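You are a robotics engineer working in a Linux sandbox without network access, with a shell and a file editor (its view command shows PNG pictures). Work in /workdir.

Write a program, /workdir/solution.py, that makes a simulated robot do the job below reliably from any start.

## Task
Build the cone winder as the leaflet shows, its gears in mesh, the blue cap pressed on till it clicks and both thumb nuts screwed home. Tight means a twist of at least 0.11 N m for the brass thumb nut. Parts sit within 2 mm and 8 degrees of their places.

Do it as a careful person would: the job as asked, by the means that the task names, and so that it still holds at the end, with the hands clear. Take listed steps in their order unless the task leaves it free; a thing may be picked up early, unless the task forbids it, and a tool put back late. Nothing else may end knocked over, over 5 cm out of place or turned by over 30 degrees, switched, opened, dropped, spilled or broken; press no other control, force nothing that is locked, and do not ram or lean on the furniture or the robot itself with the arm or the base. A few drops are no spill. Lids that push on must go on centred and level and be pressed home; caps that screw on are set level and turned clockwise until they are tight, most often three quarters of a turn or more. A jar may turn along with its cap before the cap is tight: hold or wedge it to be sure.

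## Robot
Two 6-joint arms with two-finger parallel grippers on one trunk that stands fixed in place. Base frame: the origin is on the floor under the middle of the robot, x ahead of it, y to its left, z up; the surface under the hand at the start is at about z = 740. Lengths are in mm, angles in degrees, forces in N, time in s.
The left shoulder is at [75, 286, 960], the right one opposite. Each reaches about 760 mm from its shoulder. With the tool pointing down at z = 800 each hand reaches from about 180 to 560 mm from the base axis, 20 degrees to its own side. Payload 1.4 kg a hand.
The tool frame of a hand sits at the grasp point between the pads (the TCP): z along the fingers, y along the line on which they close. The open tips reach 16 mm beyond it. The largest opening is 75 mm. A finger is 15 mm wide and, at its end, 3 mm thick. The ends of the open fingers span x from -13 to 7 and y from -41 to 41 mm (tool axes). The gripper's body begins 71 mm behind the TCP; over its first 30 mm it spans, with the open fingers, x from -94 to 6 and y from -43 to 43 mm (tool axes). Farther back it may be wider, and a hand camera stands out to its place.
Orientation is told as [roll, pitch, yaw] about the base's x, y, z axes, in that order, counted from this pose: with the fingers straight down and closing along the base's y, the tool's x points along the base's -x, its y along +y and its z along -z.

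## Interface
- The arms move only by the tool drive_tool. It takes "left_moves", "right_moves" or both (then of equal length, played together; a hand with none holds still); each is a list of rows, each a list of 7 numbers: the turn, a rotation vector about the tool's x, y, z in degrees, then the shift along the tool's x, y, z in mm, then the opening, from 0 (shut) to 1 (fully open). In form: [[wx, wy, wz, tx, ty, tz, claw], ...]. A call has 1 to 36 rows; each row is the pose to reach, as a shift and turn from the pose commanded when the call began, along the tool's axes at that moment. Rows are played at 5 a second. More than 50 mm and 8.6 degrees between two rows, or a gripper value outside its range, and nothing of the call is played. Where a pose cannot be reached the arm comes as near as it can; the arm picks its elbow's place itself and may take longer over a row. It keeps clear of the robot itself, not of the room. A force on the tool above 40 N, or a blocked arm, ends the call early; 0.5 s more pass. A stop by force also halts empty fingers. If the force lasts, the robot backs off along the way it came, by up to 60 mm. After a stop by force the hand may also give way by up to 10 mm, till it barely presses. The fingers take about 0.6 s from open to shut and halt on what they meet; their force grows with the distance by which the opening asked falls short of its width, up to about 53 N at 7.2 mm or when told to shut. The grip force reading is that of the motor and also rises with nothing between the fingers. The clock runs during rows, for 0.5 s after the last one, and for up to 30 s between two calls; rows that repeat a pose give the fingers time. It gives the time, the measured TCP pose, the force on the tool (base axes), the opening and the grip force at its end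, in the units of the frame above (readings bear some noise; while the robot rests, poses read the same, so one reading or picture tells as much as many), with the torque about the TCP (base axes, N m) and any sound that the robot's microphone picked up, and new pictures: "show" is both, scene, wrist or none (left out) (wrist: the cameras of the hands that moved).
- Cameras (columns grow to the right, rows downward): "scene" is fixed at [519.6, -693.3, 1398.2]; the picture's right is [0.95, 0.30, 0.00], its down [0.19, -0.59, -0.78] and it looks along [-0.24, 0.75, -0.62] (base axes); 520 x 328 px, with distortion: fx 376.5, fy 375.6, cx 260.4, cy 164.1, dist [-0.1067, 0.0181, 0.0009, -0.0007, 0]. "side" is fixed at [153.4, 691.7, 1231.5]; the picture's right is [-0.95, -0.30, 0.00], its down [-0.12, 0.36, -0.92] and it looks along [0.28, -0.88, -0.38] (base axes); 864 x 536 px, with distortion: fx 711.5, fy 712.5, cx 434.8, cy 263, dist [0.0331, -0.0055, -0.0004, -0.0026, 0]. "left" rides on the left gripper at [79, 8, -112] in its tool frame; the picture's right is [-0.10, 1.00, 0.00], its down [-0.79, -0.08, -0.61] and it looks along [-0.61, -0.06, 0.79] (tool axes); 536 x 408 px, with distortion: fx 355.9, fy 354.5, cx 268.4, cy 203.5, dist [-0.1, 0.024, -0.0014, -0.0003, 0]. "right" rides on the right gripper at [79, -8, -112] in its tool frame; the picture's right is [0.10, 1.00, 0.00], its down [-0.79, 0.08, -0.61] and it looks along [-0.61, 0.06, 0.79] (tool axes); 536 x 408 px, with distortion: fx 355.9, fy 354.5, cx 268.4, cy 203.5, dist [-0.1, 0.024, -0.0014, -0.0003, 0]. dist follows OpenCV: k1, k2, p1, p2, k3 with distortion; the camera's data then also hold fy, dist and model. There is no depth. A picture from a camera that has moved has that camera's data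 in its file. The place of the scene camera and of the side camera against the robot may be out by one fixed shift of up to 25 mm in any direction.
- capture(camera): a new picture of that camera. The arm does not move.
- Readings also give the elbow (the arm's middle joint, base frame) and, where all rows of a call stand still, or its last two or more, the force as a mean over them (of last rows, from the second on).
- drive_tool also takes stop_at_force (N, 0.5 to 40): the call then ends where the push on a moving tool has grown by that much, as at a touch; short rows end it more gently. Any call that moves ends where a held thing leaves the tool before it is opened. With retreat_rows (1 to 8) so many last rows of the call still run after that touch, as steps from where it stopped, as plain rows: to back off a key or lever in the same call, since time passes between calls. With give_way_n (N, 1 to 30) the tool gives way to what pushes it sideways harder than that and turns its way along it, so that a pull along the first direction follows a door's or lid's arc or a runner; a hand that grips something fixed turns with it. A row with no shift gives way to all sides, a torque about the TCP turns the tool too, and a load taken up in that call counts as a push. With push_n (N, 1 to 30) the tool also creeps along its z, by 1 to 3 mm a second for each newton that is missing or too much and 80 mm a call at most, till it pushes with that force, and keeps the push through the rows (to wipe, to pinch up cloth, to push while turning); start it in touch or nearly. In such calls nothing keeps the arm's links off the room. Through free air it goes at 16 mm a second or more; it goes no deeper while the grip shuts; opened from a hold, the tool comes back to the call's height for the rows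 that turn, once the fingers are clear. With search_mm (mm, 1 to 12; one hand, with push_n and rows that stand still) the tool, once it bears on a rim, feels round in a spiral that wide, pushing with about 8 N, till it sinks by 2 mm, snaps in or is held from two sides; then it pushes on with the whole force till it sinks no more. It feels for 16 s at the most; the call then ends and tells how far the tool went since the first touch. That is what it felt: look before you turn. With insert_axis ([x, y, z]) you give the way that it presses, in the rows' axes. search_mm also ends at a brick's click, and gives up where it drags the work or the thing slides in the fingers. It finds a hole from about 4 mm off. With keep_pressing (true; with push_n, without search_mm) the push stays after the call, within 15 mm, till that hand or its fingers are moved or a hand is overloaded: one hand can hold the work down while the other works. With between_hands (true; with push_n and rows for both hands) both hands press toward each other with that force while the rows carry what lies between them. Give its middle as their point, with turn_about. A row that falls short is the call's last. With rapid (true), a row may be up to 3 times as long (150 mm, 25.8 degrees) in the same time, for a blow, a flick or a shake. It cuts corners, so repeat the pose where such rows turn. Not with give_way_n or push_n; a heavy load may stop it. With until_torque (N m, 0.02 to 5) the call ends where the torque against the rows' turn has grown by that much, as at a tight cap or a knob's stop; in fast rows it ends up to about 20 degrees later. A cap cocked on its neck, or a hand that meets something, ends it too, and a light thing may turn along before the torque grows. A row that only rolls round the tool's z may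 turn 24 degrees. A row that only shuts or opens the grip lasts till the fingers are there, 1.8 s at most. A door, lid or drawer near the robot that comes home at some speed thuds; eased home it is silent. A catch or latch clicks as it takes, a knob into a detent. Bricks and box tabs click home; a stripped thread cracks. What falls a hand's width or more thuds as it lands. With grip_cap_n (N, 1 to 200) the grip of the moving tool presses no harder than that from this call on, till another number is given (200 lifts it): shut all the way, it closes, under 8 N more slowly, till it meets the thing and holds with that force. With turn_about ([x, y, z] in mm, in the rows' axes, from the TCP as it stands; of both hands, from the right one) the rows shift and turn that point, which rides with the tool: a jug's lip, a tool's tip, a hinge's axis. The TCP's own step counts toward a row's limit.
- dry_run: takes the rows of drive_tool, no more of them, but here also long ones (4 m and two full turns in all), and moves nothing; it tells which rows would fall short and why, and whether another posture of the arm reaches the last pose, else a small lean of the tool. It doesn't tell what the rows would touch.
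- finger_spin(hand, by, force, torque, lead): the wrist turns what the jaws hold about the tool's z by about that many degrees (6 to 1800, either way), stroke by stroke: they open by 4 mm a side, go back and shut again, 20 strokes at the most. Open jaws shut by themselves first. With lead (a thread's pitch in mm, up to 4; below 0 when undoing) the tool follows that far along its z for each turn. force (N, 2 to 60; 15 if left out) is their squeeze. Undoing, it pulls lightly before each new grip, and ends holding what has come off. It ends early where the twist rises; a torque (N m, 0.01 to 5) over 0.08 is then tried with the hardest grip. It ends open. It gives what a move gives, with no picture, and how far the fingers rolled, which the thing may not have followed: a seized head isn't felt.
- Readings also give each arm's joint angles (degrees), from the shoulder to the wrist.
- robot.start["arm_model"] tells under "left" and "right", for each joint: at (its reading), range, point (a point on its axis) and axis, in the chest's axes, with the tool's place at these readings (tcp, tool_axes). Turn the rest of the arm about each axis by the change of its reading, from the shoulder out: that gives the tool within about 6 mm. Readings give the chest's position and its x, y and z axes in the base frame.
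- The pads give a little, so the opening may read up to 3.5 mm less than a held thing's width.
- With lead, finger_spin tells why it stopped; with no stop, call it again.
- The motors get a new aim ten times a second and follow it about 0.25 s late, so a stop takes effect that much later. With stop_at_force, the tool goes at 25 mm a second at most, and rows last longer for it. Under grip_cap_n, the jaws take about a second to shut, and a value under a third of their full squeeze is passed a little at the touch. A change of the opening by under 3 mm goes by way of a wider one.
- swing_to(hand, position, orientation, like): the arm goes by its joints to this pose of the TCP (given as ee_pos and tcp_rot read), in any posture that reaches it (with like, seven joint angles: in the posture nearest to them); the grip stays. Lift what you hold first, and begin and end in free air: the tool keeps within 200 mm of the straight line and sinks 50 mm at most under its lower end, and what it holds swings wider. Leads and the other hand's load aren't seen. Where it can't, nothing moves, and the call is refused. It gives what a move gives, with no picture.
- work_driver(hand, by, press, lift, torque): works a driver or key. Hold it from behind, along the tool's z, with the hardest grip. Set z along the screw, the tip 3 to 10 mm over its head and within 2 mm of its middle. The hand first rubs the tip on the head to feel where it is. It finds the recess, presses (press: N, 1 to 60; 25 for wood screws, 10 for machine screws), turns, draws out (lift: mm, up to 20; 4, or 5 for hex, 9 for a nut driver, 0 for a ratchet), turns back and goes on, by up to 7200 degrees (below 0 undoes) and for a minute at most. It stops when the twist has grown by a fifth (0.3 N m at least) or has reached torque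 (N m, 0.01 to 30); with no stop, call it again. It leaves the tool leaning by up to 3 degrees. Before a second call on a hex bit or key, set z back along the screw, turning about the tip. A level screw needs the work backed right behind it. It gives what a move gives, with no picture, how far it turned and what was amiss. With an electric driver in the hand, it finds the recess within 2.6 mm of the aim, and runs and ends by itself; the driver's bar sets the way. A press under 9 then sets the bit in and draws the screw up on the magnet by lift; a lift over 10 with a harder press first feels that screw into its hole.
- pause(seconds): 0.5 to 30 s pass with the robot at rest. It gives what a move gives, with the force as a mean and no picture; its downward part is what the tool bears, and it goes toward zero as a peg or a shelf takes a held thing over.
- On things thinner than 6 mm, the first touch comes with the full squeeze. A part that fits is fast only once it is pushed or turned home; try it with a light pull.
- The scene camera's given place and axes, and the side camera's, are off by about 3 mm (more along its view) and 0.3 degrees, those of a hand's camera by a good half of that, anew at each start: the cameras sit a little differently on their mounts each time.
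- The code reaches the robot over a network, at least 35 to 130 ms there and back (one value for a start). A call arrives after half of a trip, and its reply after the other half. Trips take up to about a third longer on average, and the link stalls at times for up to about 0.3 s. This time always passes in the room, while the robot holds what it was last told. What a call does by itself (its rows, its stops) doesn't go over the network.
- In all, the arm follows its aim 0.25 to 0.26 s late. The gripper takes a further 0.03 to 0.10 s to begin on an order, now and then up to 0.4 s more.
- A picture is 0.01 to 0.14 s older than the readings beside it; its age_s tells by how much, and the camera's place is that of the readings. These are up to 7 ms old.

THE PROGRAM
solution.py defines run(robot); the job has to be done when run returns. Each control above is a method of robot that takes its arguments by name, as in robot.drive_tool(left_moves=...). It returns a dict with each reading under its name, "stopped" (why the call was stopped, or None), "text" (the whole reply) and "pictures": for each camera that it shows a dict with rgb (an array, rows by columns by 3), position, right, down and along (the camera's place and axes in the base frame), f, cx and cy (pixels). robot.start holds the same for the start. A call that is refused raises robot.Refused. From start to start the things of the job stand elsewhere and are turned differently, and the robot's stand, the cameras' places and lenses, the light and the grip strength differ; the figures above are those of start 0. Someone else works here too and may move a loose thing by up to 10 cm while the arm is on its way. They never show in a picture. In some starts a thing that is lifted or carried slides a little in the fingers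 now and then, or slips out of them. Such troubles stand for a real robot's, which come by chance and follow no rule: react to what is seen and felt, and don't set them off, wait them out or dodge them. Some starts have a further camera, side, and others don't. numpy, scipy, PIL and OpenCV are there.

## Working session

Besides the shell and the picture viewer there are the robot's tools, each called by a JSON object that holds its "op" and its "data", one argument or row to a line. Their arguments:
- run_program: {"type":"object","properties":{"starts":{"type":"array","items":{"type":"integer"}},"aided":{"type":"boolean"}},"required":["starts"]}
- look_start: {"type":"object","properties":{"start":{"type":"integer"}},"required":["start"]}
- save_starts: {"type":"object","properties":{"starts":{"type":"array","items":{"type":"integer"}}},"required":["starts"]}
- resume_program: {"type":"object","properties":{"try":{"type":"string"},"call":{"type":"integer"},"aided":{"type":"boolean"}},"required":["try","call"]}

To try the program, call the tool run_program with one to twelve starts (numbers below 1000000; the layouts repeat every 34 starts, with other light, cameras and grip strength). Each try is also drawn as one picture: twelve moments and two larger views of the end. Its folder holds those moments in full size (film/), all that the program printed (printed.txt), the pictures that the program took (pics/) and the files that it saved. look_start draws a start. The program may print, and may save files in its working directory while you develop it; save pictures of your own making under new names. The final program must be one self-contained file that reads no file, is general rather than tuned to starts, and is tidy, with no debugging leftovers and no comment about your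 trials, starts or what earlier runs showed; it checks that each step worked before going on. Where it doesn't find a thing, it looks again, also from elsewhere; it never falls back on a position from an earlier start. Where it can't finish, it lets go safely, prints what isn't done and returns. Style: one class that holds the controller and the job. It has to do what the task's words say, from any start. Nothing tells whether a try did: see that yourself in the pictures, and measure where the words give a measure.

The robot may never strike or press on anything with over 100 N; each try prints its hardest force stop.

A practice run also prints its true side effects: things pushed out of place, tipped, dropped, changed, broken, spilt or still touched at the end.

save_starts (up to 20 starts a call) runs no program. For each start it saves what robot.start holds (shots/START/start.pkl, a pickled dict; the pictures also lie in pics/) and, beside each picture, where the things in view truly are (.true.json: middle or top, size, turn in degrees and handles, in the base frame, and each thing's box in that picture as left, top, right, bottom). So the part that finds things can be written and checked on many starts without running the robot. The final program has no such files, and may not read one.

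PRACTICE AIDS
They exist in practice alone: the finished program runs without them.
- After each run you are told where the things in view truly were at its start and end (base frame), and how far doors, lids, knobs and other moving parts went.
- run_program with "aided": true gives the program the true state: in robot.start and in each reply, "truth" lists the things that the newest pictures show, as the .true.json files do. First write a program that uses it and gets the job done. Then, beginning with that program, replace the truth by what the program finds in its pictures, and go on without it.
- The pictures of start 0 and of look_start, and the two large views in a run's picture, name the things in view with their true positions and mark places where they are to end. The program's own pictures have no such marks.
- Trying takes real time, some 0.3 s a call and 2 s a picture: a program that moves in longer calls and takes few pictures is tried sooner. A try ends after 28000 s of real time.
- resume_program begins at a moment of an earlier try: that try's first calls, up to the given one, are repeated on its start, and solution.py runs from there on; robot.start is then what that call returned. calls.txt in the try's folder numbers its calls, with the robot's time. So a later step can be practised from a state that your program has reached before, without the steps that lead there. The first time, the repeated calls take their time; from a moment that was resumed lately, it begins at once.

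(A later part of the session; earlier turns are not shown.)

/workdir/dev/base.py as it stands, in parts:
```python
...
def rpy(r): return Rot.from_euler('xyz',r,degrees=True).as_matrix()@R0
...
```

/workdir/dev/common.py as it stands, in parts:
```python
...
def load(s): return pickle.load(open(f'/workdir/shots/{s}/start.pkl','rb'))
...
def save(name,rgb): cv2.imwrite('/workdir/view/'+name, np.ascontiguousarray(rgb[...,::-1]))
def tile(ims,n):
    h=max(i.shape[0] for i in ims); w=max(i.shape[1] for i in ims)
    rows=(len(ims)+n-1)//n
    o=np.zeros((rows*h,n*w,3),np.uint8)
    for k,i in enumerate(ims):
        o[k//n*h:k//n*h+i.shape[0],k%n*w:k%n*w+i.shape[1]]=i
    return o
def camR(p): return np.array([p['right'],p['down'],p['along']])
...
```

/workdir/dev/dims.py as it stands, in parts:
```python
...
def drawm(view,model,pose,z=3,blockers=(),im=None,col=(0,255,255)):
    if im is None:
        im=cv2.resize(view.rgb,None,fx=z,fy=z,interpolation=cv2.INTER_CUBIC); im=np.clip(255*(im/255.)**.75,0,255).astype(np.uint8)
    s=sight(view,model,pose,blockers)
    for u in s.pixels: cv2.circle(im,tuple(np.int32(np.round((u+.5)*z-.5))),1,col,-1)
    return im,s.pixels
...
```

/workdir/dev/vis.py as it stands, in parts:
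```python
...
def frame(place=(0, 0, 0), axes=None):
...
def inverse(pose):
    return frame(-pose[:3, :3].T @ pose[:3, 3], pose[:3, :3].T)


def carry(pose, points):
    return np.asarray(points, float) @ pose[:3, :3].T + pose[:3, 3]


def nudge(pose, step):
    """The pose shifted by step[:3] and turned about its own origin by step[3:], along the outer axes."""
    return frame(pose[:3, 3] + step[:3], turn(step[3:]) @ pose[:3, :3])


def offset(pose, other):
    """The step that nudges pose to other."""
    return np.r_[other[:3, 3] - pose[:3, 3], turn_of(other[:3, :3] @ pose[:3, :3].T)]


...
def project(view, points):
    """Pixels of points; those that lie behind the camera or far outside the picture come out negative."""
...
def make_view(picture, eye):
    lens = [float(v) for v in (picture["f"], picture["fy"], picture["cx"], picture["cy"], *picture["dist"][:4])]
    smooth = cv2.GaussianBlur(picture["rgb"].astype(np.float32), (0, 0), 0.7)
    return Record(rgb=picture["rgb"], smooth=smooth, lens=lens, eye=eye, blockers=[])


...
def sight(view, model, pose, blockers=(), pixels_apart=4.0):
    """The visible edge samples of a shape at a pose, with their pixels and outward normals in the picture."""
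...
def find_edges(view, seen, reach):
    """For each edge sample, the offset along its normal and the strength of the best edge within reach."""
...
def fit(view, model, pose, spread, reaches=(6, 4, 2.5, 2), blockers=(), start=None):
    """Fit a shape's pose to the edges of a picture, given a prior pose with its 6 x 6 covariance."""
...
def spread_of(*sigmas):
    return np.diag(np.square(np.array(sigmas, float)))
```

View /workdir/view/a.png

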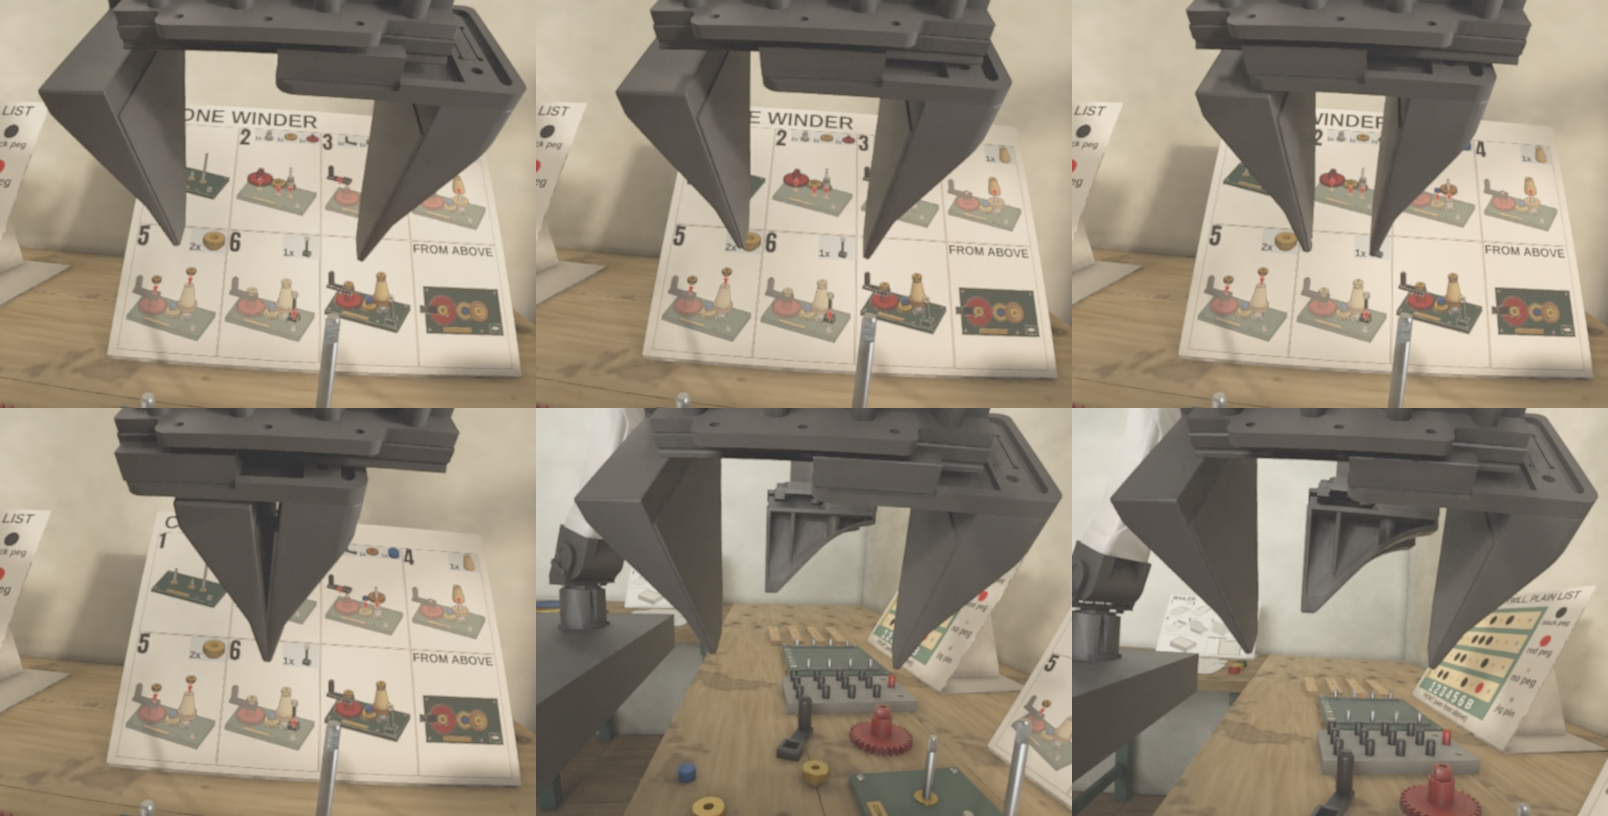

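View /workdir/view/b.png

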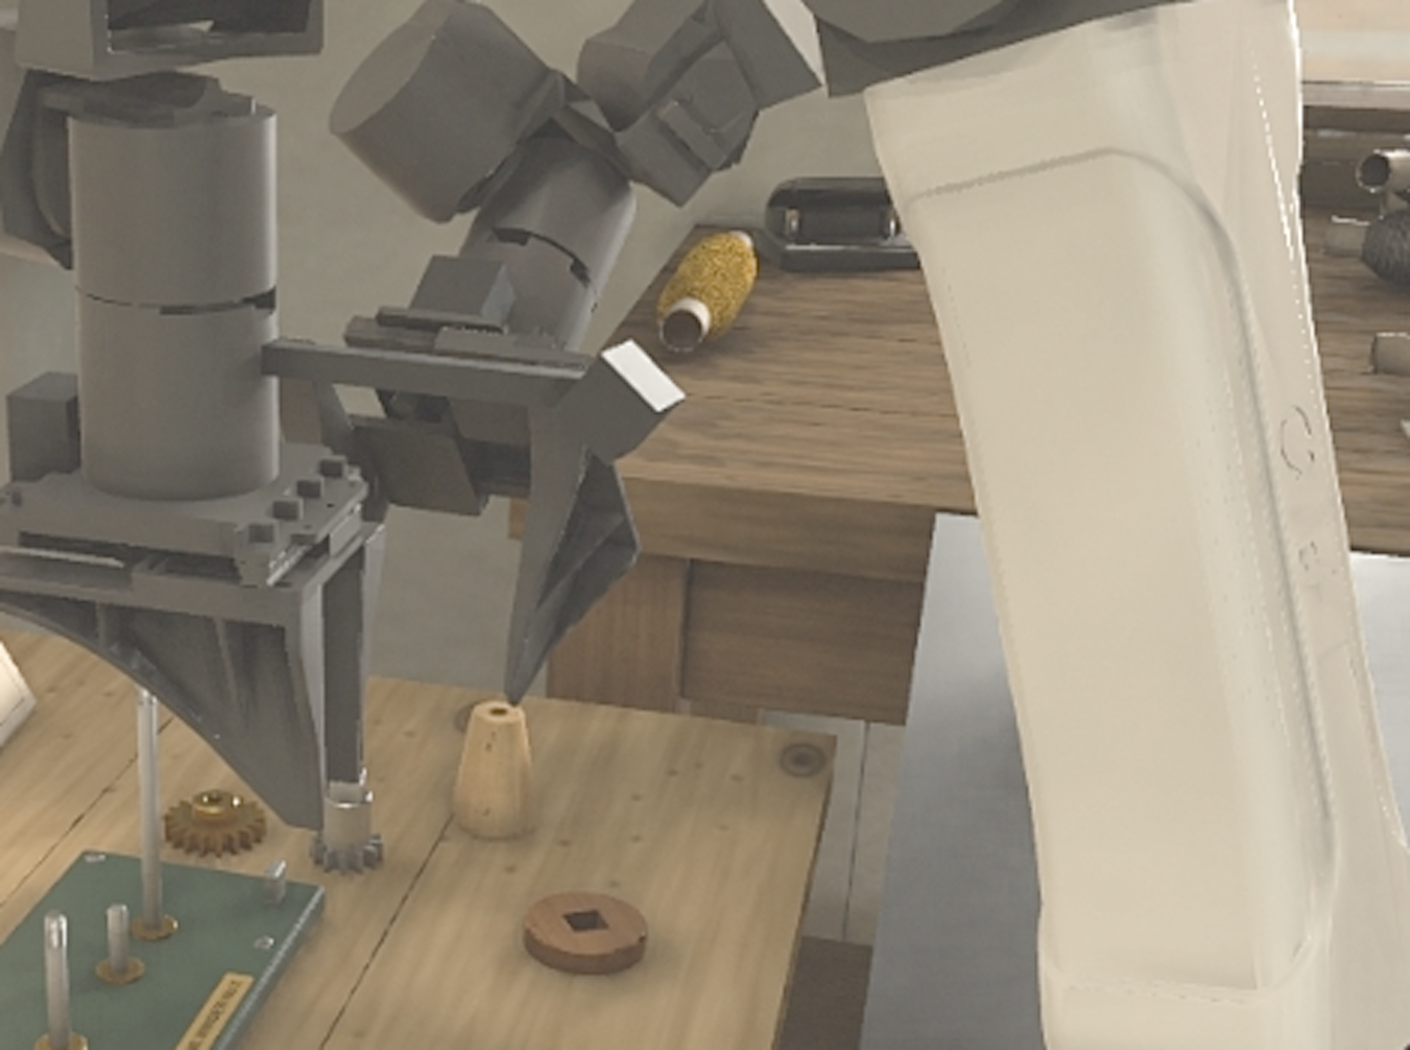

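```bash
cd /workdir/dev; cat > fing.py <<'E'
from common import *
from base import rpy
from vis import *
np.set_printoptions(precision=2,suppress=True,linewidth=170)
def lines(starts,ends,outward,sign=0):
    return Record(kind='lines',starts=np.array(starts,float),ends=np.array(ends,float),outward=np.array(outward,float),sign=sign,corners=None)
def model(g,gap):
    S=[];E=[];O=[]
    for s in (-1,1):
        back=np.array([[g['x'],g['o0'],13],[g['x'],g['o1'],0],[g['x'],g['o2'],-11],[g['x'],g['o3'],-17],[g['x'],g['o4'],-44]])
        front=np.array([[-47,g['f0'],-30],[-67,g['f1'],-43],[-88,g['f2'],-55]])
        for P,o in ((back,1),(front,-1)):
            if o<0 and gap<20: continue
            P=(P+[0,gap/2,0])*[1,s,1]; S+=list(P[:-1]); E+=list(P[1:]); O+=[[0,s*o,0]]*(len(P)-1)
        P=(np.array([[g['x'],g['t0'],g['tz']],[g['x'],g['t1'],g['tz']]])+[0,gap/2,0])*[1,s,1]; S.append(P[0]);E.append(P[1]);O.append([0,0,1])
    return Record(solids=[lines(S,E,O)],hulls=[])
def mount(r,h,p):
    return inverse(frame(r[h+'_ee_pos'],rpy(r[h+'_tcp_rot'])))@frame(p['position'],camR(p).T)
if __name__=='__main__':
  G=[]
  L=pickle.load(open('../runs/005_start0/log.pkl','rb'))
  M={'left':[],'right':[]}
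  for h in M:
    G.append([h,[(make_view(r['pictures'][h],mount(r,h,r['pictures'][h])),r[h+'_finger_gap']) for t,c,r in L if t=='fing' and h in r['pictures']],np.eye(4)])
    for s in range(1,34):
        d=load(s); p=d['pictures'][h]; m=mount(d,h,p); M[h].append(m)
        G.append([h,[(make_view(p,m),d[h+'_finger_gap'])],np.eye(4)])
    m=np.array(M[h]); print(h,m.mean(0),m.std(0))
  g=dict(x=6.8,o0=2.6,o1=4.6,o2=6.6,o3=9.,o4=21.6,f0=2.,f1=3.,f2=4.,t0=.5,t1=1.7,tz=16.); g0=dict(g)
  sp=spread_of(1.7,1.7,1.7,.17,.17,.17)
  for e in G:
    v,gap=e[1][0]
    e[2]=max((fit(v,model(g,gap),np.eye(4),sp,(5,3,2),start=frame((0,a,b))) for a in (-3,0,3) for b in (-3,0,3)),key=lambda f:f.support).pose
  keys=[k for k in g if k not in('t0','t1')]; n=len(keys)
  for rng in (5,4,4,3,3,2,2,2):
    H=np.zeros((n+6*len(G),)*2); b=np.zeros(len(H)); H[:n,:n]=np.eye(n)*.5; b[:n]=[.5*(g0[k]-g[k]) for k in keys]
    for i,(h,V,po) in enumerate(G):
      ix=np.r_[:n,n+6*i:n+6*i+6]
      for v,gap in V:
        s=sight(v,model(g,gap),po); sh,me=find_edges(v,s,rng); J=[]
        for k in keys:
            gg=dict(g); gg[k]+=1e-4; s2=sight(v,model(gg,gap),po)
            J.append(((s2.pixels-s.pixels)*s.normals).sum(1)/1e-4 if len(s2.pixels)==len(s.pixels) else 0*sh)
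        for k in range(6): J.append(((project(v,carry(nudge(po,np.eye(6)[k]*.01),s.local))-s.pixels)*s.normals).sum(1)/.01)
        J=np.clip(np.array(J).T,-10,10); w=me*s.weight/(1+(sh/(rng/3))**2)**2
        H[np.ix_(ix,ix)]+=J.T@(J*w[:,None]); b[ix]+=J.T@(w*sh)
      W=np.diag(np.linalg.inv(sp)); H[ix[n:],ix[n:]]+=W; b[ix[n:]]+=W*offset(po,np.eye(4))
    x=np.linalg.solve(H,b)
    for k,dd in zip(keys,x): g[k]+=dd
    for i in range(len(G)): G[i][2]=nudge(G[i][2],x[n+6*i:][:6])
  print({k:round(float(v),2) for k,v in g.items()})
  O=np.array([offset(np.eye(4),e[2]) for e in G]); print(O.mean(0),O.std(0),np.abs(O).max(0))
  print([round(fit(e[1][0][0],model(g,e[1][0][1]),e[2],sp,(2,)).support,2) for e in G])
  from dims import drawm
  for e in (G[0],G[34]):
    for v,gap in e[1]: f=fit(v,model(g,gap),np.eye(4),sp,(3,2),start=e[2]); print(gap,offset(np.eye(4),f.pose),np.sqrt(np.diag(f.spread))[:3],round(f.support,2))
  ims=[drawm(v,model(g,gap),G[0][2],z=2)[0][::-1,::-1][:560] for v,gap in G[0][1][4:]]
  save('a.png',tile(ims,2))
E
python fing.py
```

```text
left [[  -0.1    -0.79   -0.61   78.94]
 [   1.     -0.08   -0.06    7.84]
 [   0.     -0.61    0.79 -113.24]
 [   0.      0.      0.      1.  ]] [[0.   0.   0.   0.33]
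 [0.   0.   0.   0.37]
 [0.   0.   0.   0.18]
 [0.   0.   0.   0.  ]]
right [[   0.1    -0.79   -0.61   78.75]
 [   1.      0.08    0.06   -7.79]
 [   0.     -0.61    0.79 -111.72]
 [   0.      0.      0.      1.  ]] [[0.   0.   0.   0.68]
 [0.   0.   0.   0.73]
 [0.   0.   0.   0.18]
 [0.   0.   0.   0.  ]]
{'x': 5.76, 'o0': 3.38, 'o1': 5.67, 'o2': 7.65, 'o3': 10.11, 'o4': 21.4, 'f0': 2.24, 'f1': 5.03, 'f2': 4.23, 't0': 0.5, 't1': 1.7, 'tz': 15.52}
[ 0.06 -0.13 -0.03  0.02 -0.   -0.  ] [1.5  1.3  1.59 0.06 0.04 0.04] [3.32 3.18 3.52 0.21 0.11 0.12]
[np.float64(0.71), np.float64(0.63), np.float64(0.64), np.float64(0.56), np.float64(0.66), np.float64(0.67), np.float64(0.55), np.float64(0.64), np.float64(0.63), np.float64(0.57), np.float64(0.65), np.float64(0.65), np.float64(0.61), np.float64(0.61), np.float64(0.59), np.float64(0.67), np.float64(0.54), np.float64(0.55), np.float64(0.5), np.float64(0.56), np.float64(0.6), np.float64(0.62), np.float64(0.62), np.float64(0.61), np.float64(0.64), np.float64(0.64), np.float64(0.59), np.float64(0.6), np.float64(0.53), np.float64(0.59), np.float64(0.51), np.float64(0.67), np.float64(0.57), np.float64(0.5), np.float64(0.69), np.float64(0.63), np.float64(0.59), np.float64(0.55), np.float64(0.69), np.float64(0.64), np.float64(0.53), np.float64(0.61), np.float64(0.65), np.float64(0.53), np.float64(0.68), np.float64(0.55), np.float64(0.63), np.float64(0.54), np.float64(0.66), np.float64(0.53), np.float64(0.55), np.float64(0.42), np.float64(0.48), np.float64(0.54), np.float64(0.64), np.float64(0.63), np.float64(0.63), np.float64(0.54), np.float64(0.52), np.float64(0.5), np.float64(0.52), np.float64(0.63), np.float64(0.51), np.float64(0.42), np.float64(0.48), np.float64(0.66), np.float64(0.52), np.float64(0.28)]
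74.7 [-1.32 -0.33  1.46  0.12 -0.05 -0.07] [0.13 0.11 0.34] 0.71
50.0 [-1.44 -0.24  2.37  0.16 -0.02 -0.15] [0.2  0.09 0.52] 0.72
25.3 [-1.31 -0.28  1.47  0.16 -0.06 -0.06] [0.44 0.09 0.98] 0.56
0.0 [-0.93  0.51 -0.18 -0.03  0.01  0.01] [0.84 0.13 1.37] 0.5
74.9 [-0.29 -0.71  2.61  0.21  0.06 -0.09] [0.15 0.11 0.42] 0.68
49.7 [ 0.07 -0.84  2.17  0.2   0.04 -0.04] [0.22 0.09 0.57] 0.7
24.7 [ 0.39 -0.85  0.86  0.14  0.01 -0.07] [0.39 0.08 0.85] 0.55
0.0 [ 0.95 -0.75  0.56 -0.01  0.01  0.  ] [0.86 0.22 1.45] 0.11Traceback (most recent call last):
  File "/workdir/dev/fing.py", line 58, in <module>
    save('a.png',tile(ims,2))
                 ~~~~^^^^^^^
  File "/workdir/dev/common.py", line 13, in tile
    h=max(i.shape[0] for i in ims); w=max(i.shape[1] for i in ims)
ValueError: max() iterable argument is empty
```

View /workdir/view/a.png

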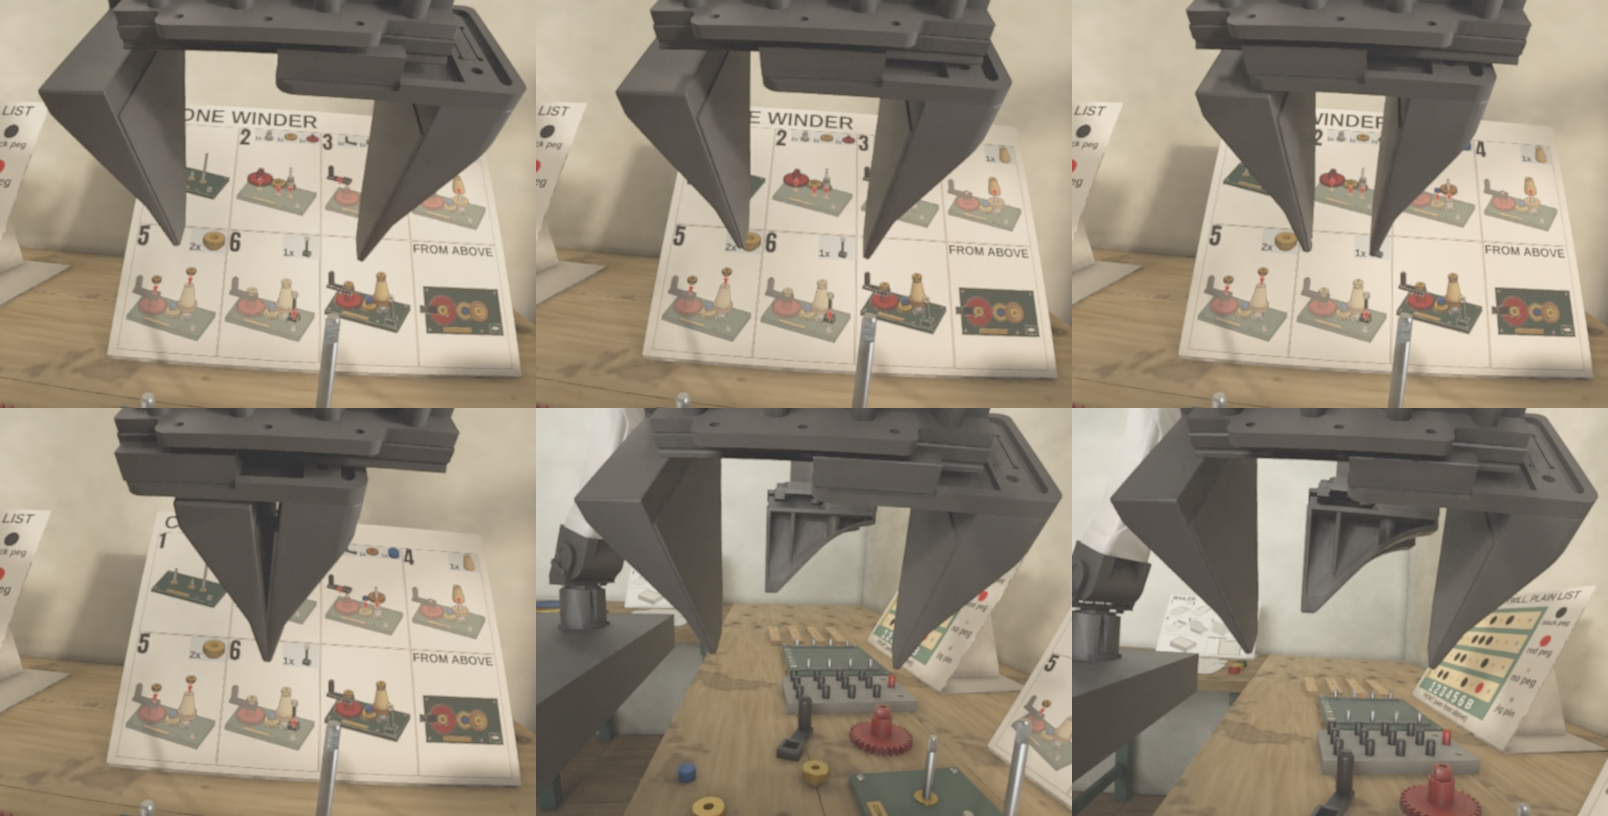

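```bash
cd /workdir/dev; python - <<'E'
s=open('fing.py').read()
s=s.replace("if t=='fing' and h in r['pictures']]","if t=='fing' and h in r['pictures'] and r[h+'_finger_gap']>70]")
s=s.replace("keys=[k for k in g if k not in('t0','t1')]","keys=[k for k in g if k not in('t0','t1','x')]")
s=s.replace("print([round(fit(e[1][0][0],model(g,e[1][0][1]),e[2],sp,(2,)).support,2) for e in G])","su=np.array([fit(e[1][0][0],model(g,e[1][0][1]),e[2],sp,(2,)).support for e in G]); print(su)")
s=s.replace("ims=[drawm(v,model(g,gap),G[0][2],z=2)[0][::-1,::-1][:560] for v,gap in G[0][1][4:]]","ims=[drawm(G[i][1][0][0],model(g,G[i][1][0][1]),G[i][2],z=2)[0][::-1,::-1][:560] for i in np.argsort(su)[[0,1,2,-1]]]")
open('fing.py','w').write(s)
E
python fing.py
```

```text
left [[  -0.1    -0.79   -0.61   78.94]
 [   1.     -0.08   -0.06    7.84]
 [   0.     -0.61    0.79 -113.24]
 [   0.      0.      0.      1.  ]] [[0.   0.   0.   0.33]
 [0.   0.   0.   0.37]
 [0.   0.   0.   0.18]
 [0.   0.   0.   0.  ]]
right [[   0.1    -0.79   -0.61   78.75]
 [   1.      0.08    0.06   -7.79]
 [   0.     -0.61    0.79 -111.72]
 [   0.      0.      0.      1.  ]] [[0.   0.   0.   0.68]
 [0.   0.   0.   0.73]
 [0.   0.   0.   0.18]
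 [0.   0.   0.   0.  ]]
{'x': 6.8, 'o0': 2.84, 'o1': 5.14, 'o2': 7.05, 'o3': 9.37, 'o4': 20.68, 'f0': 2.39, 'f1': 5.12, 'f2': 3.89, 't0': 0.5, 't1': 1.7, 'tz': 14.64}
[-0.31 -0.13 -0.2   0.02 -0.    0.  ] [1.48 1.3  1.58 0.06 0.04 0.04] [3.67 3.23 3.48 0.19 0.11 0.12]
[0.7  0.62 0.63 0.56 0.65 0.67 0.55 0.61 0.64 0.58 0.66 0.64 0.63 0.6  0.59 0.67 0.54 0.55 0.5  0.57 0.6  0.63 0.62 0.6  0.65 0.64 0.59 0.59 0.53 0.6  0.5  0.66 0.55
 0.51 0.68 0.63 0.59 0.55 0.67 0.64 0.51 0.61 0.66 0.51 0.68 0.56 0.62 0.53 0.65 0.54 0.55 0.42 0.47 0.54 0.65 0.63 0.63 0.54 0.52 0.51 0.51 0.63 0.51 0.42 0.5  0.66
 0.53 0.27]
74.7 [-1.72 -0.27  1.38  0.13 -0.03 -0.06] [0.13 0.11 0.34] 0.7
74.9 [-0.66 -0.78  2.49  0.2   0.06 -0.09] [0.14 0.11 0.41] 0.68
```

View /workdir/view/a.png

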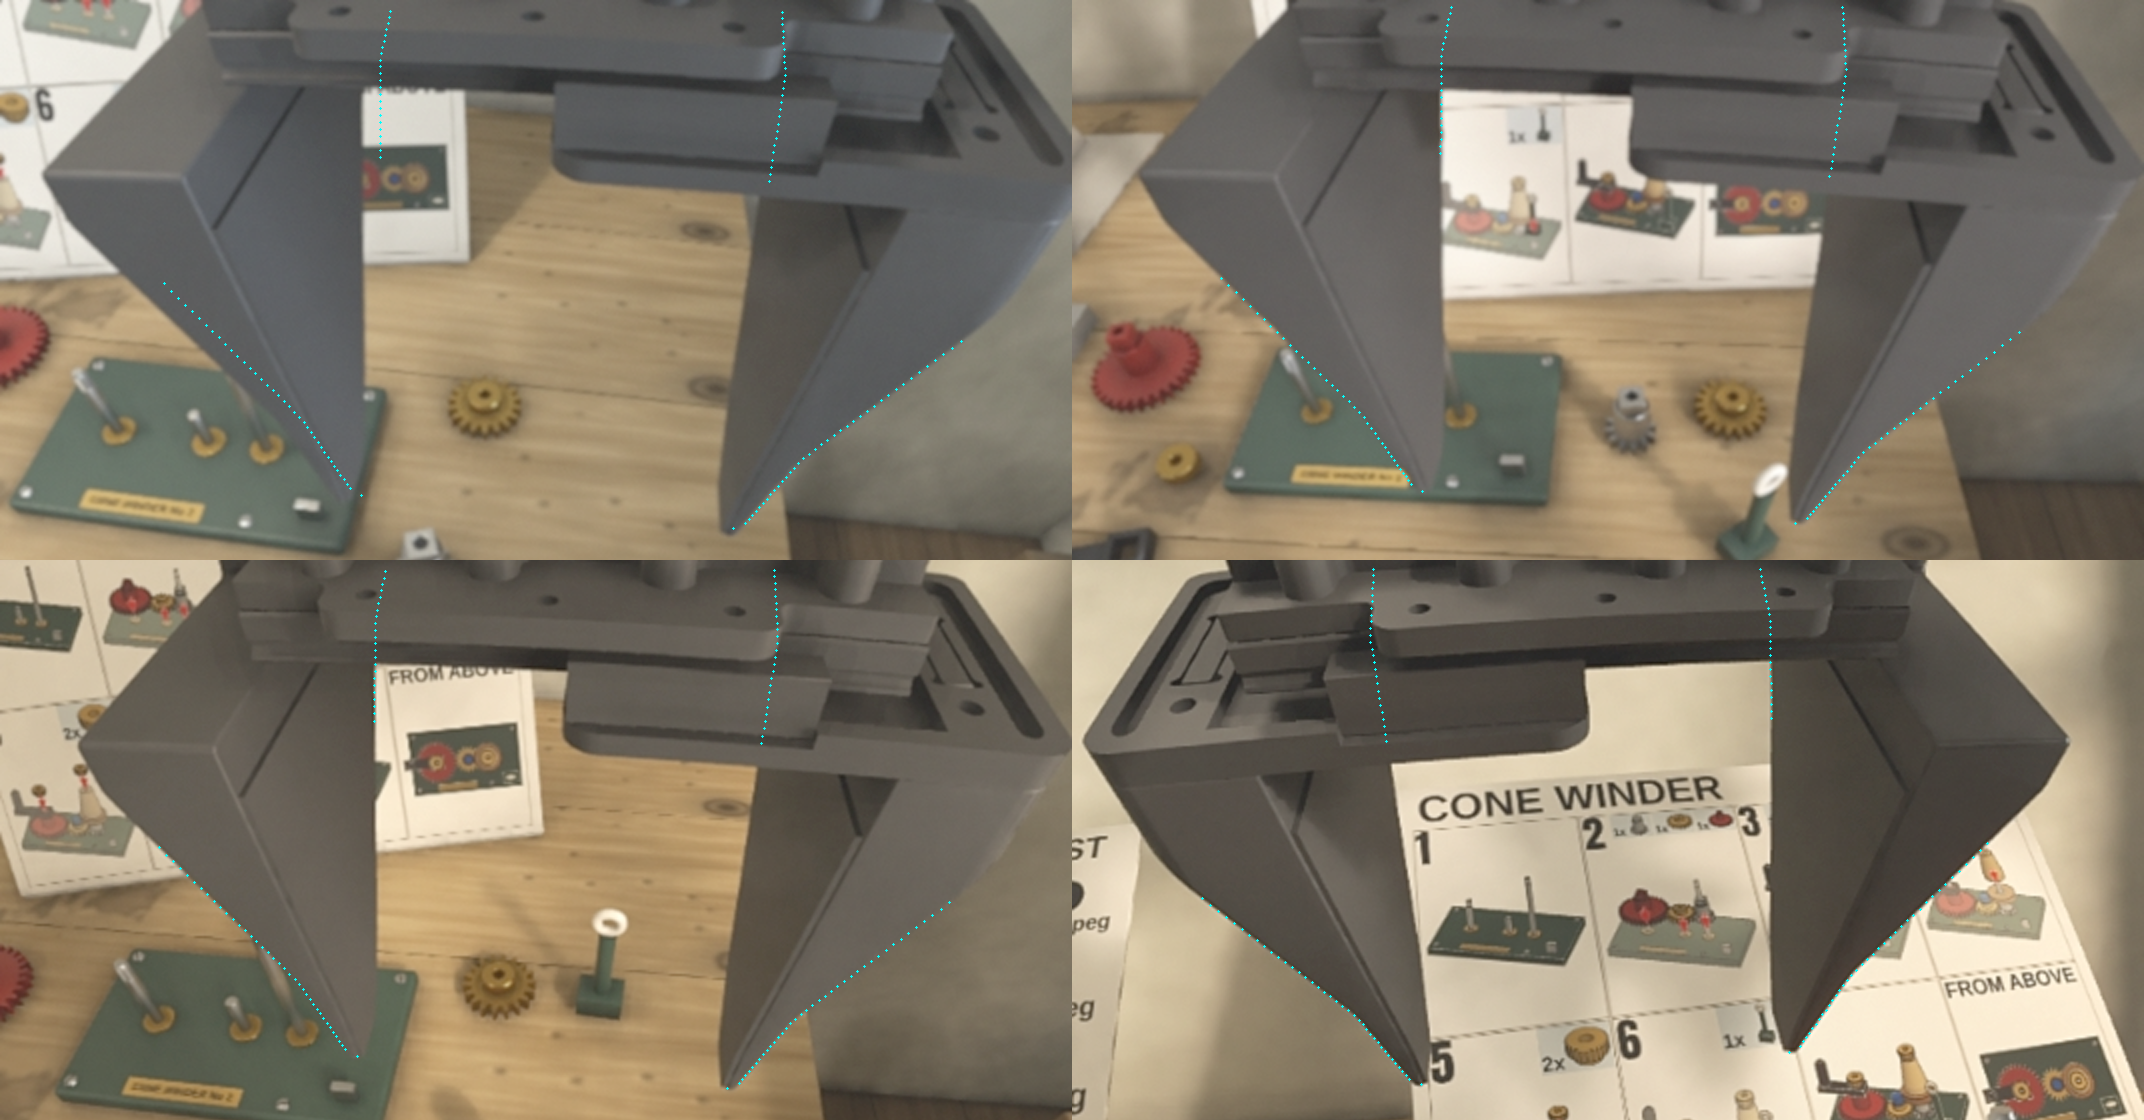

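```bash
cd /workdir/dev; python - <<'E'
s=open('fing.py').read()
s=s.replace("front=np.array([[-47,g['f0'],-30],[-67,g['f1'],-43],[-88,g['f2'],-55]])","front=np.array([[-14,g['f0'],4],[-26,g['f1'],-10],[-42,g['f2'],-26]])")
s=s.replace("f0=2.,f1=3.,f2=4.","f0=0.3,f1=.8,f2=2.")
s=s.replace("start=frame((0,a,b))) for a in (-3,0,3) for b in (-3,0,3))","start=frame((c,a,b))) for a in (-2.5,0,2.5) for b in (-2.5,0,2.5) for c in (-2.5,0,2.5))")
s=s.replace("o0=2.6,o1=4.6,o2=6.6,o3=9.,o4=21.6","o0=2.8,o1=5.1,o2=7.,o3=9.4,o4=20.7").replace("tz=16.","tz=15.")
s=s.replace("[:560] for","[:560,:] for").replace("save('a.png',tile(ims,2))","save('a.png',cv2.resize(tile(ims,2),None,fx=.7,fy=.7,interpolation=cv2.INTER_AREA))")
open('fing.py','w').write(s)
E
python fing.py | tail -7
```

```text
{'x': 6.8, 'o0': 2.76, 'o1': 5.06, 'o2': 6.96, 'o3': 9.24, 'o4': 20.56, 'f0': -0.27, 'f1': 0.38, 'f2': 1.73, 't0': 0.5, 't1': 1.7, 'tz': 14.43}
[-0.19 -0.16 -0.16  0.05 -0.   -0.01] [1.67 1.28 1.8  0.07 0.04 0.04] [4.59 3.23 4.33 0.26 0.1  0.11]
[0.95 0.83 0.84 0.8  0.9  0.91 0.77 0.84 0.88 0.81 0.87 0.89 0.85 0.82 0.83 0.87 0.78 0.75 0.76 0.85 0.86 0.83 0.86 0.8  0.79 0.87 0.83 0.82 0.77 0.83 0.69 0.88 0.83
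 0.84 0.91 0.86 0.79 0.77 0.89 0.91 0.73 0.86 0.87 0.73 0.94 0.81 0.87 0.79 0.85 0.69 0.82 0.69 0.73 0.78 0.89 0.77 0.84 0.77 0.77 0.76 0.76 0.84 0.78 0.65 0.72 0.86
 0.75 0.78]
74.7 [-1.63 -0.31  1.43  0.16 -0.05 -0.08] [0.09 0.09 0.21] 0.95
74.9 [-0.52 -0.85  2.32  0.25  0.04 -0.09] [0.09 0.09 0.23] 0.91
```

View /workdir/view/a.png

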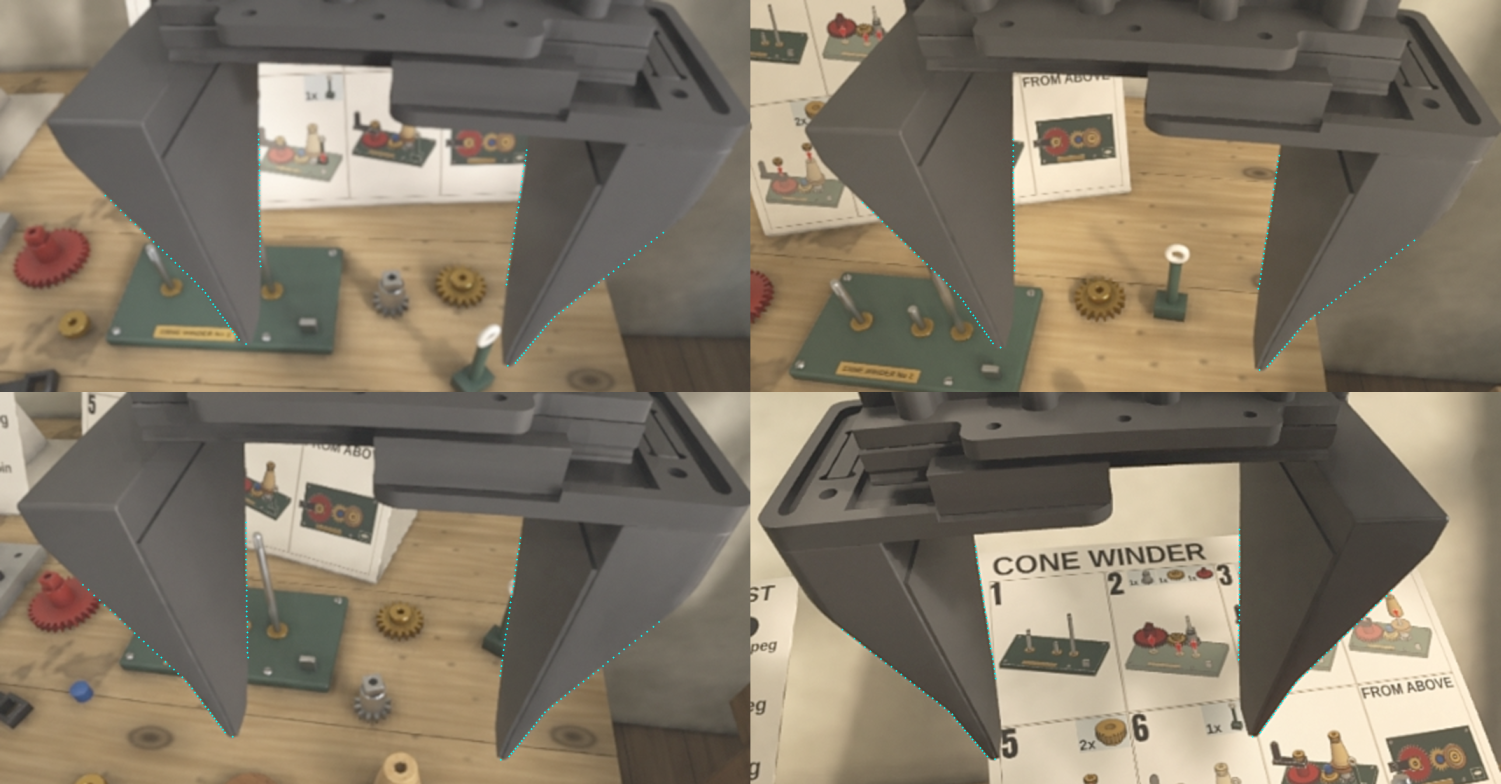

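```bash
cd /workdir/dev; sed -n 1,75p ba.py; python -c "
import pickle;print({k:round(float(v),2) for k,v in pickle.load(open('ba2.pkl','rb'))[0].items()}); import numpy as np; np.set_printoptions(precision=2,suppress=True,linewidth=150); print(pickle.load(open('cal0.pkl','rb'))[:48].reshape(8,6))"
```

```text
from kin import *
from scipy.optimize import least_squares
from scipy.ndimage import map_coordinates
np.set_printoptions(suppress=True,linewidth=200,precision=2)
G0=dict(y1=53.5,y2=-7.5,y3=-45.5,x2=0.,wr=10.,wz=1.,lx0=-57.,lx1=-45.,ly0=-20.,ly1=56.,px=60.,py0=-103.5,py1=103.5,sx=51.,sy0=-95.,sy1=95.,sym=-48.,sr=4.,sz=.7,
        h1=56.,h2=27.,h3=112.,r=4.,tx=-44.,ty=-85.,tw=7.5,td=3.2,th=14.,pz=-1.,pzb=-12.)
def line(a,b,out,step=3.,trim=1.5):
    a=np.array(a,float);b=np.array(b,float);n=step
    s=np.linspace(0,1,n)[:,None]; T=(b-a)/np.linalg.norm(b-a); a=a+T*trim; b=b-T*trim
    return a+(b-a)*s,np.tile(T,(n,1)),np.tile(np.array(out,float),(n,1))
def circ(c,r,n):
    a=np.arange(n)*2*np.pi/n; N=np.c_[np.cos(a),np.sin(a),0*a]
    return np.array(c)+r*N,np.c_[-N[:,1],N[:,0],0*a],N
def model(g,cam):
    E=[]
    for (a,b,o) in (((g['lx0'],g['ly0']),(g['lx0'],g['ly1']),(-1,0)),((g['lx1'],g['ly0']),(g['lx1'],g['ly1']),(1,0))): E.append(line((*a,0),(*b,0),(*o,0),20)+('brass',))
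    for y,o in ((g['ly0'],-1),(g['ly1'],1)): E.append(line((g['lx0'],y,0),(g['lx1'],y,0),(0,o,0),5)+('brass',))
    sh=((0,g['y1'],g['h1']),(g['x2'],g['y2'],g['h2']),(0,g['y3'],g['h3']))
    for x,y,h in sh:
        E.append(circ((x,y,g['wz']),g['wr'],24)+('brass',))
        d=cam[:2]-(x,y); d/=np.linalg.norm(d); n=np.array([-d[1],d[0],0])
        for s in (-1,1): E.append(line(np.r_[x,y,8]+s*g['r']*n,np.r_[x,y,h-3]+s*g['r']*n,s*n,int(G0['h1']//6 if y>20 else 4 if y>-20 else 18))+('any',))
        E.append(line(np.r_[np.array([x,y])-3*d,h]-2*n,np.r_[np.array([x,y])-3*d,h]+2*n,(0,0,1),3,1.)+('any',))
    for x,y in ((-g['sx'],g['sy1']),(g['sx'],g['sy1']),(g['sx'],g['sy0']),(-g['sx'],g['sym'])): E.append(circ((x,y,g['sz']),g['sr'],12)+('screw',))
    E.append(line((g['px'],g['py0'],g['pz']),(g['px'],g['py1'],g['pz']),(1,0,0),30,5)+('plate',))
    E.append(line((-g['px'],g['py0'],g['pzb']),(-g['px'],g['py1'],g['pzb']),(-1,0,0),30,5)+('plate',))
    for y,o in ((g['py0'],-1),(g['py1'],1)):
        z=g['pzb'] if o*(cam[1]-y)>0 else g['pz']
        E.append(line((-g['px'],y,z),(g['px'],y,z),(0,o,0),18,5)+('plate',))
    x,y,w,d,h=g['tx'],g['ty'],g['tw'],g['td'],g['th']
    for s in (-1,1):
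        E.append(line((x+s*d,y-w,h),(x+s*d,y+w,h),(s,0,0),5)+('any',)); E.append(line((x-d,y+s*w,h),(x+d,y+s*w,h),(0,s,0),2)+('any',))
    X=np.vstack([e[0] for e in E]);T=np.vstack([e[1] for e in E]);N=np.vstack([e[2] for e in E]);k=np.concatenate([[e[3]]*len(e[0]) for e in E])
    return X,T,N,k
def gmask(h):
    m=np.zeros((408,536),np.uint8)
    P=np.array([(100,0),(30,90),(55,130),(135,210),(176,256),(194,235),(194,60),(270,60),(270,95),(366,108),(350,265),(366,270),(415,195),(490,140),(535,95),(500,0)])
    P=np.array([535,407])-P
    if h=='left': P[:,0]=535-P[:,0]+4
    cv2.fillPoly(m,[P],1); return cv2.dilate(m,np.ones((9,9),np.uint8))
def measure(p,h,g,R,t,rng):
    X,T,N,k=model(g,t)
    uv=proj(p,X,R,t); tg=proj(p,X+.1*T,R,t)-uv; tg/=np.linalg.norm(tg,axis=1)[:,None]; n=np.c_[-tg[:,1],tg[:,0]]
    n*=np.sign(((proj(p,X+.1*N,R,t)-uv)*n).sum(1))[:,None]
    ok=(uv[:,0]>4)&(uv[:,0]<531)&(uv[:,1]>4)&(uv[:,1]<403)&((X-t)@R[2]>20)
    ok[ok]=gmask(h)[uv[ok,1].astype(int),uv[ok,0].astype(int)]==0
    for y,hh in ((g['y1'],g['h1']),(g['y2'],g['h2']),(g['y3'],g['h3'])):
        D=t-X; s=np.clip(((np.array([0,y])-X[:,:2])*D[:,:2]).sum(1)/(D[:,:2]**2).sum(1),0,1); Q=X+D*s[:,None]
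        own=np.hypot(X[:,0],X[:,1]-y)<5
        ok&=own|~((np.hypot(Q[:,0],Q[:,1]-y)<5.5)&(Q[:,2]<hh))
    s=np.arange(-rng-1,rng+1.01,.25); img=cv2.GaussianBlur(p['rgb'].astype(np.float32),(0,0),.7)
    prof=0
    for a in (-1,0,1):
        S=(uv[:,None]+n[:,None]*s[None,:,None]+a*tg[:,None]).astype(np.float32)
        prof=prof+cv2.remap(img,S[...,0],S[...,1],cv2.INTER_CUBIC)/3
    d=(prof[:,8:]-prof[:,:-8])/2; s=s[4:-4]
    sc=np.where((k=='brass')[:,None],-d[...,0],np.where((k=='plate')[:,None],2*(d[...,0]-.8*d[...,1]),np.where((k=='screw')[:,None],-d.mean(-1),np.linalg.norm(d,axis=-1)/1.7)))
    j=np.argmax(sc*np.exp(-.5*(s/rng)**2*(rng>3)),1); i=np.arange(len(X))
    ok&=(j>0)&(j<len(s)-1)&(sc[i,j]>2.5); j=np.clip(j,1,len(s)-2)
    a,b,c=sc[i,j-1],sc[i,j],sc[i,j+1]; off=s[j]+.25*np.clip(.5*(a-c)/np.minimum(a-2*b+c,-1e-6),-1,1)
    w=np.where(k=='brass',1,np.where(k=='screw',.5,.4))*ok
    return uv+n*off[:,None],n,w
def pose(v,R,t): return R@cv2.Rodrigues(np.radians(v[:3]))[0].T, t+v[3:]
def res(p,g,R,t,m,t0):
    X=model(g,t0)[0]; return np.nan_to_num(((proj(p,X,R,t)-m[0])*m[1]).sum(1)*m[2])
def draw(p,g,R,t,m=None,z=2):
    im=cv2.resize(p['rgb'],None,fx=z,fy=z,interpolation=cv2.INTER_CUBIC)
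    for i,u in enumerate(proj(p,model(g,t)[0],R,t)):
        if np.abs(u).max()<2000: cv2.circle(im,tuple(np.int32(np.round((u+.5)*z-.5))),1,(0,255,255) if m is None or m[2][i]>0 else (255,0,0),-1)
    return im[::-1,::-1]
if __name__=='__main__':
    L=pickle.load(open('../runs/004_start0/log.pkl','rb'))
    V=[(list(r['pictures'])[0],list(r['pictures'].values())[0],r) for t,c,r in L if r['pictures']]
    O=np.array([470,-30,752.]); g=dict(G0); poses=[]
    for h,p,r in V:
{'y1': 53.5, 'y2': -7.34, 'y3': -45.5, 'x2': 0.08, 'wr': 10.15, 'wz': 1.62, 'lx0': -55.37, 'lx1': -43.04, 'ly0': -20.63, 'ly1': 55.18, 'px': 59.76, 'py0': -107.69, 'py1': 102.19, 'sx': 50.25, 'sy0': -98.62, 'sy1': 92.61, 'sym': -48.39, 'sr': 3.79, 'sz': 0.5, 'h1': 61.0, 'h2': 30.76, 'h3': 121.49, 'r': 3.93, 'tx': -42.24, 'ty': -86.44, 'tw': 7.03, 'td': 3.0, 'th': 15.44, 'pz': -2.35, 'pzb': -12.0, 'df': 0.0, 'dcx': 0.0, 'dcy': 0.0, 'dk': 0.0, 'dfy': 0.0}
[[-0.03 -0.9   1.15  0.24 -0.82 -0.92]
 [ 0.    0.    0.02  0.58  0.4  -0.  ]
 [-0.2   0.01  0.08 -0.02 -0.15  0.01]
 [-0.17  0.22  0.2   1.99  0.14  1.26]
 [-0.77  0.11  0.27  1.36 -0.89  0.11]
 [-0.   -0.   -0.03  0.84  0.12 -0.  ]
 [-0.23 -0.    0.04  0.03 -0.1  -0.08]
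 [-0.09  0.16  0.13  1.87 -0.31 -1.33]]
```

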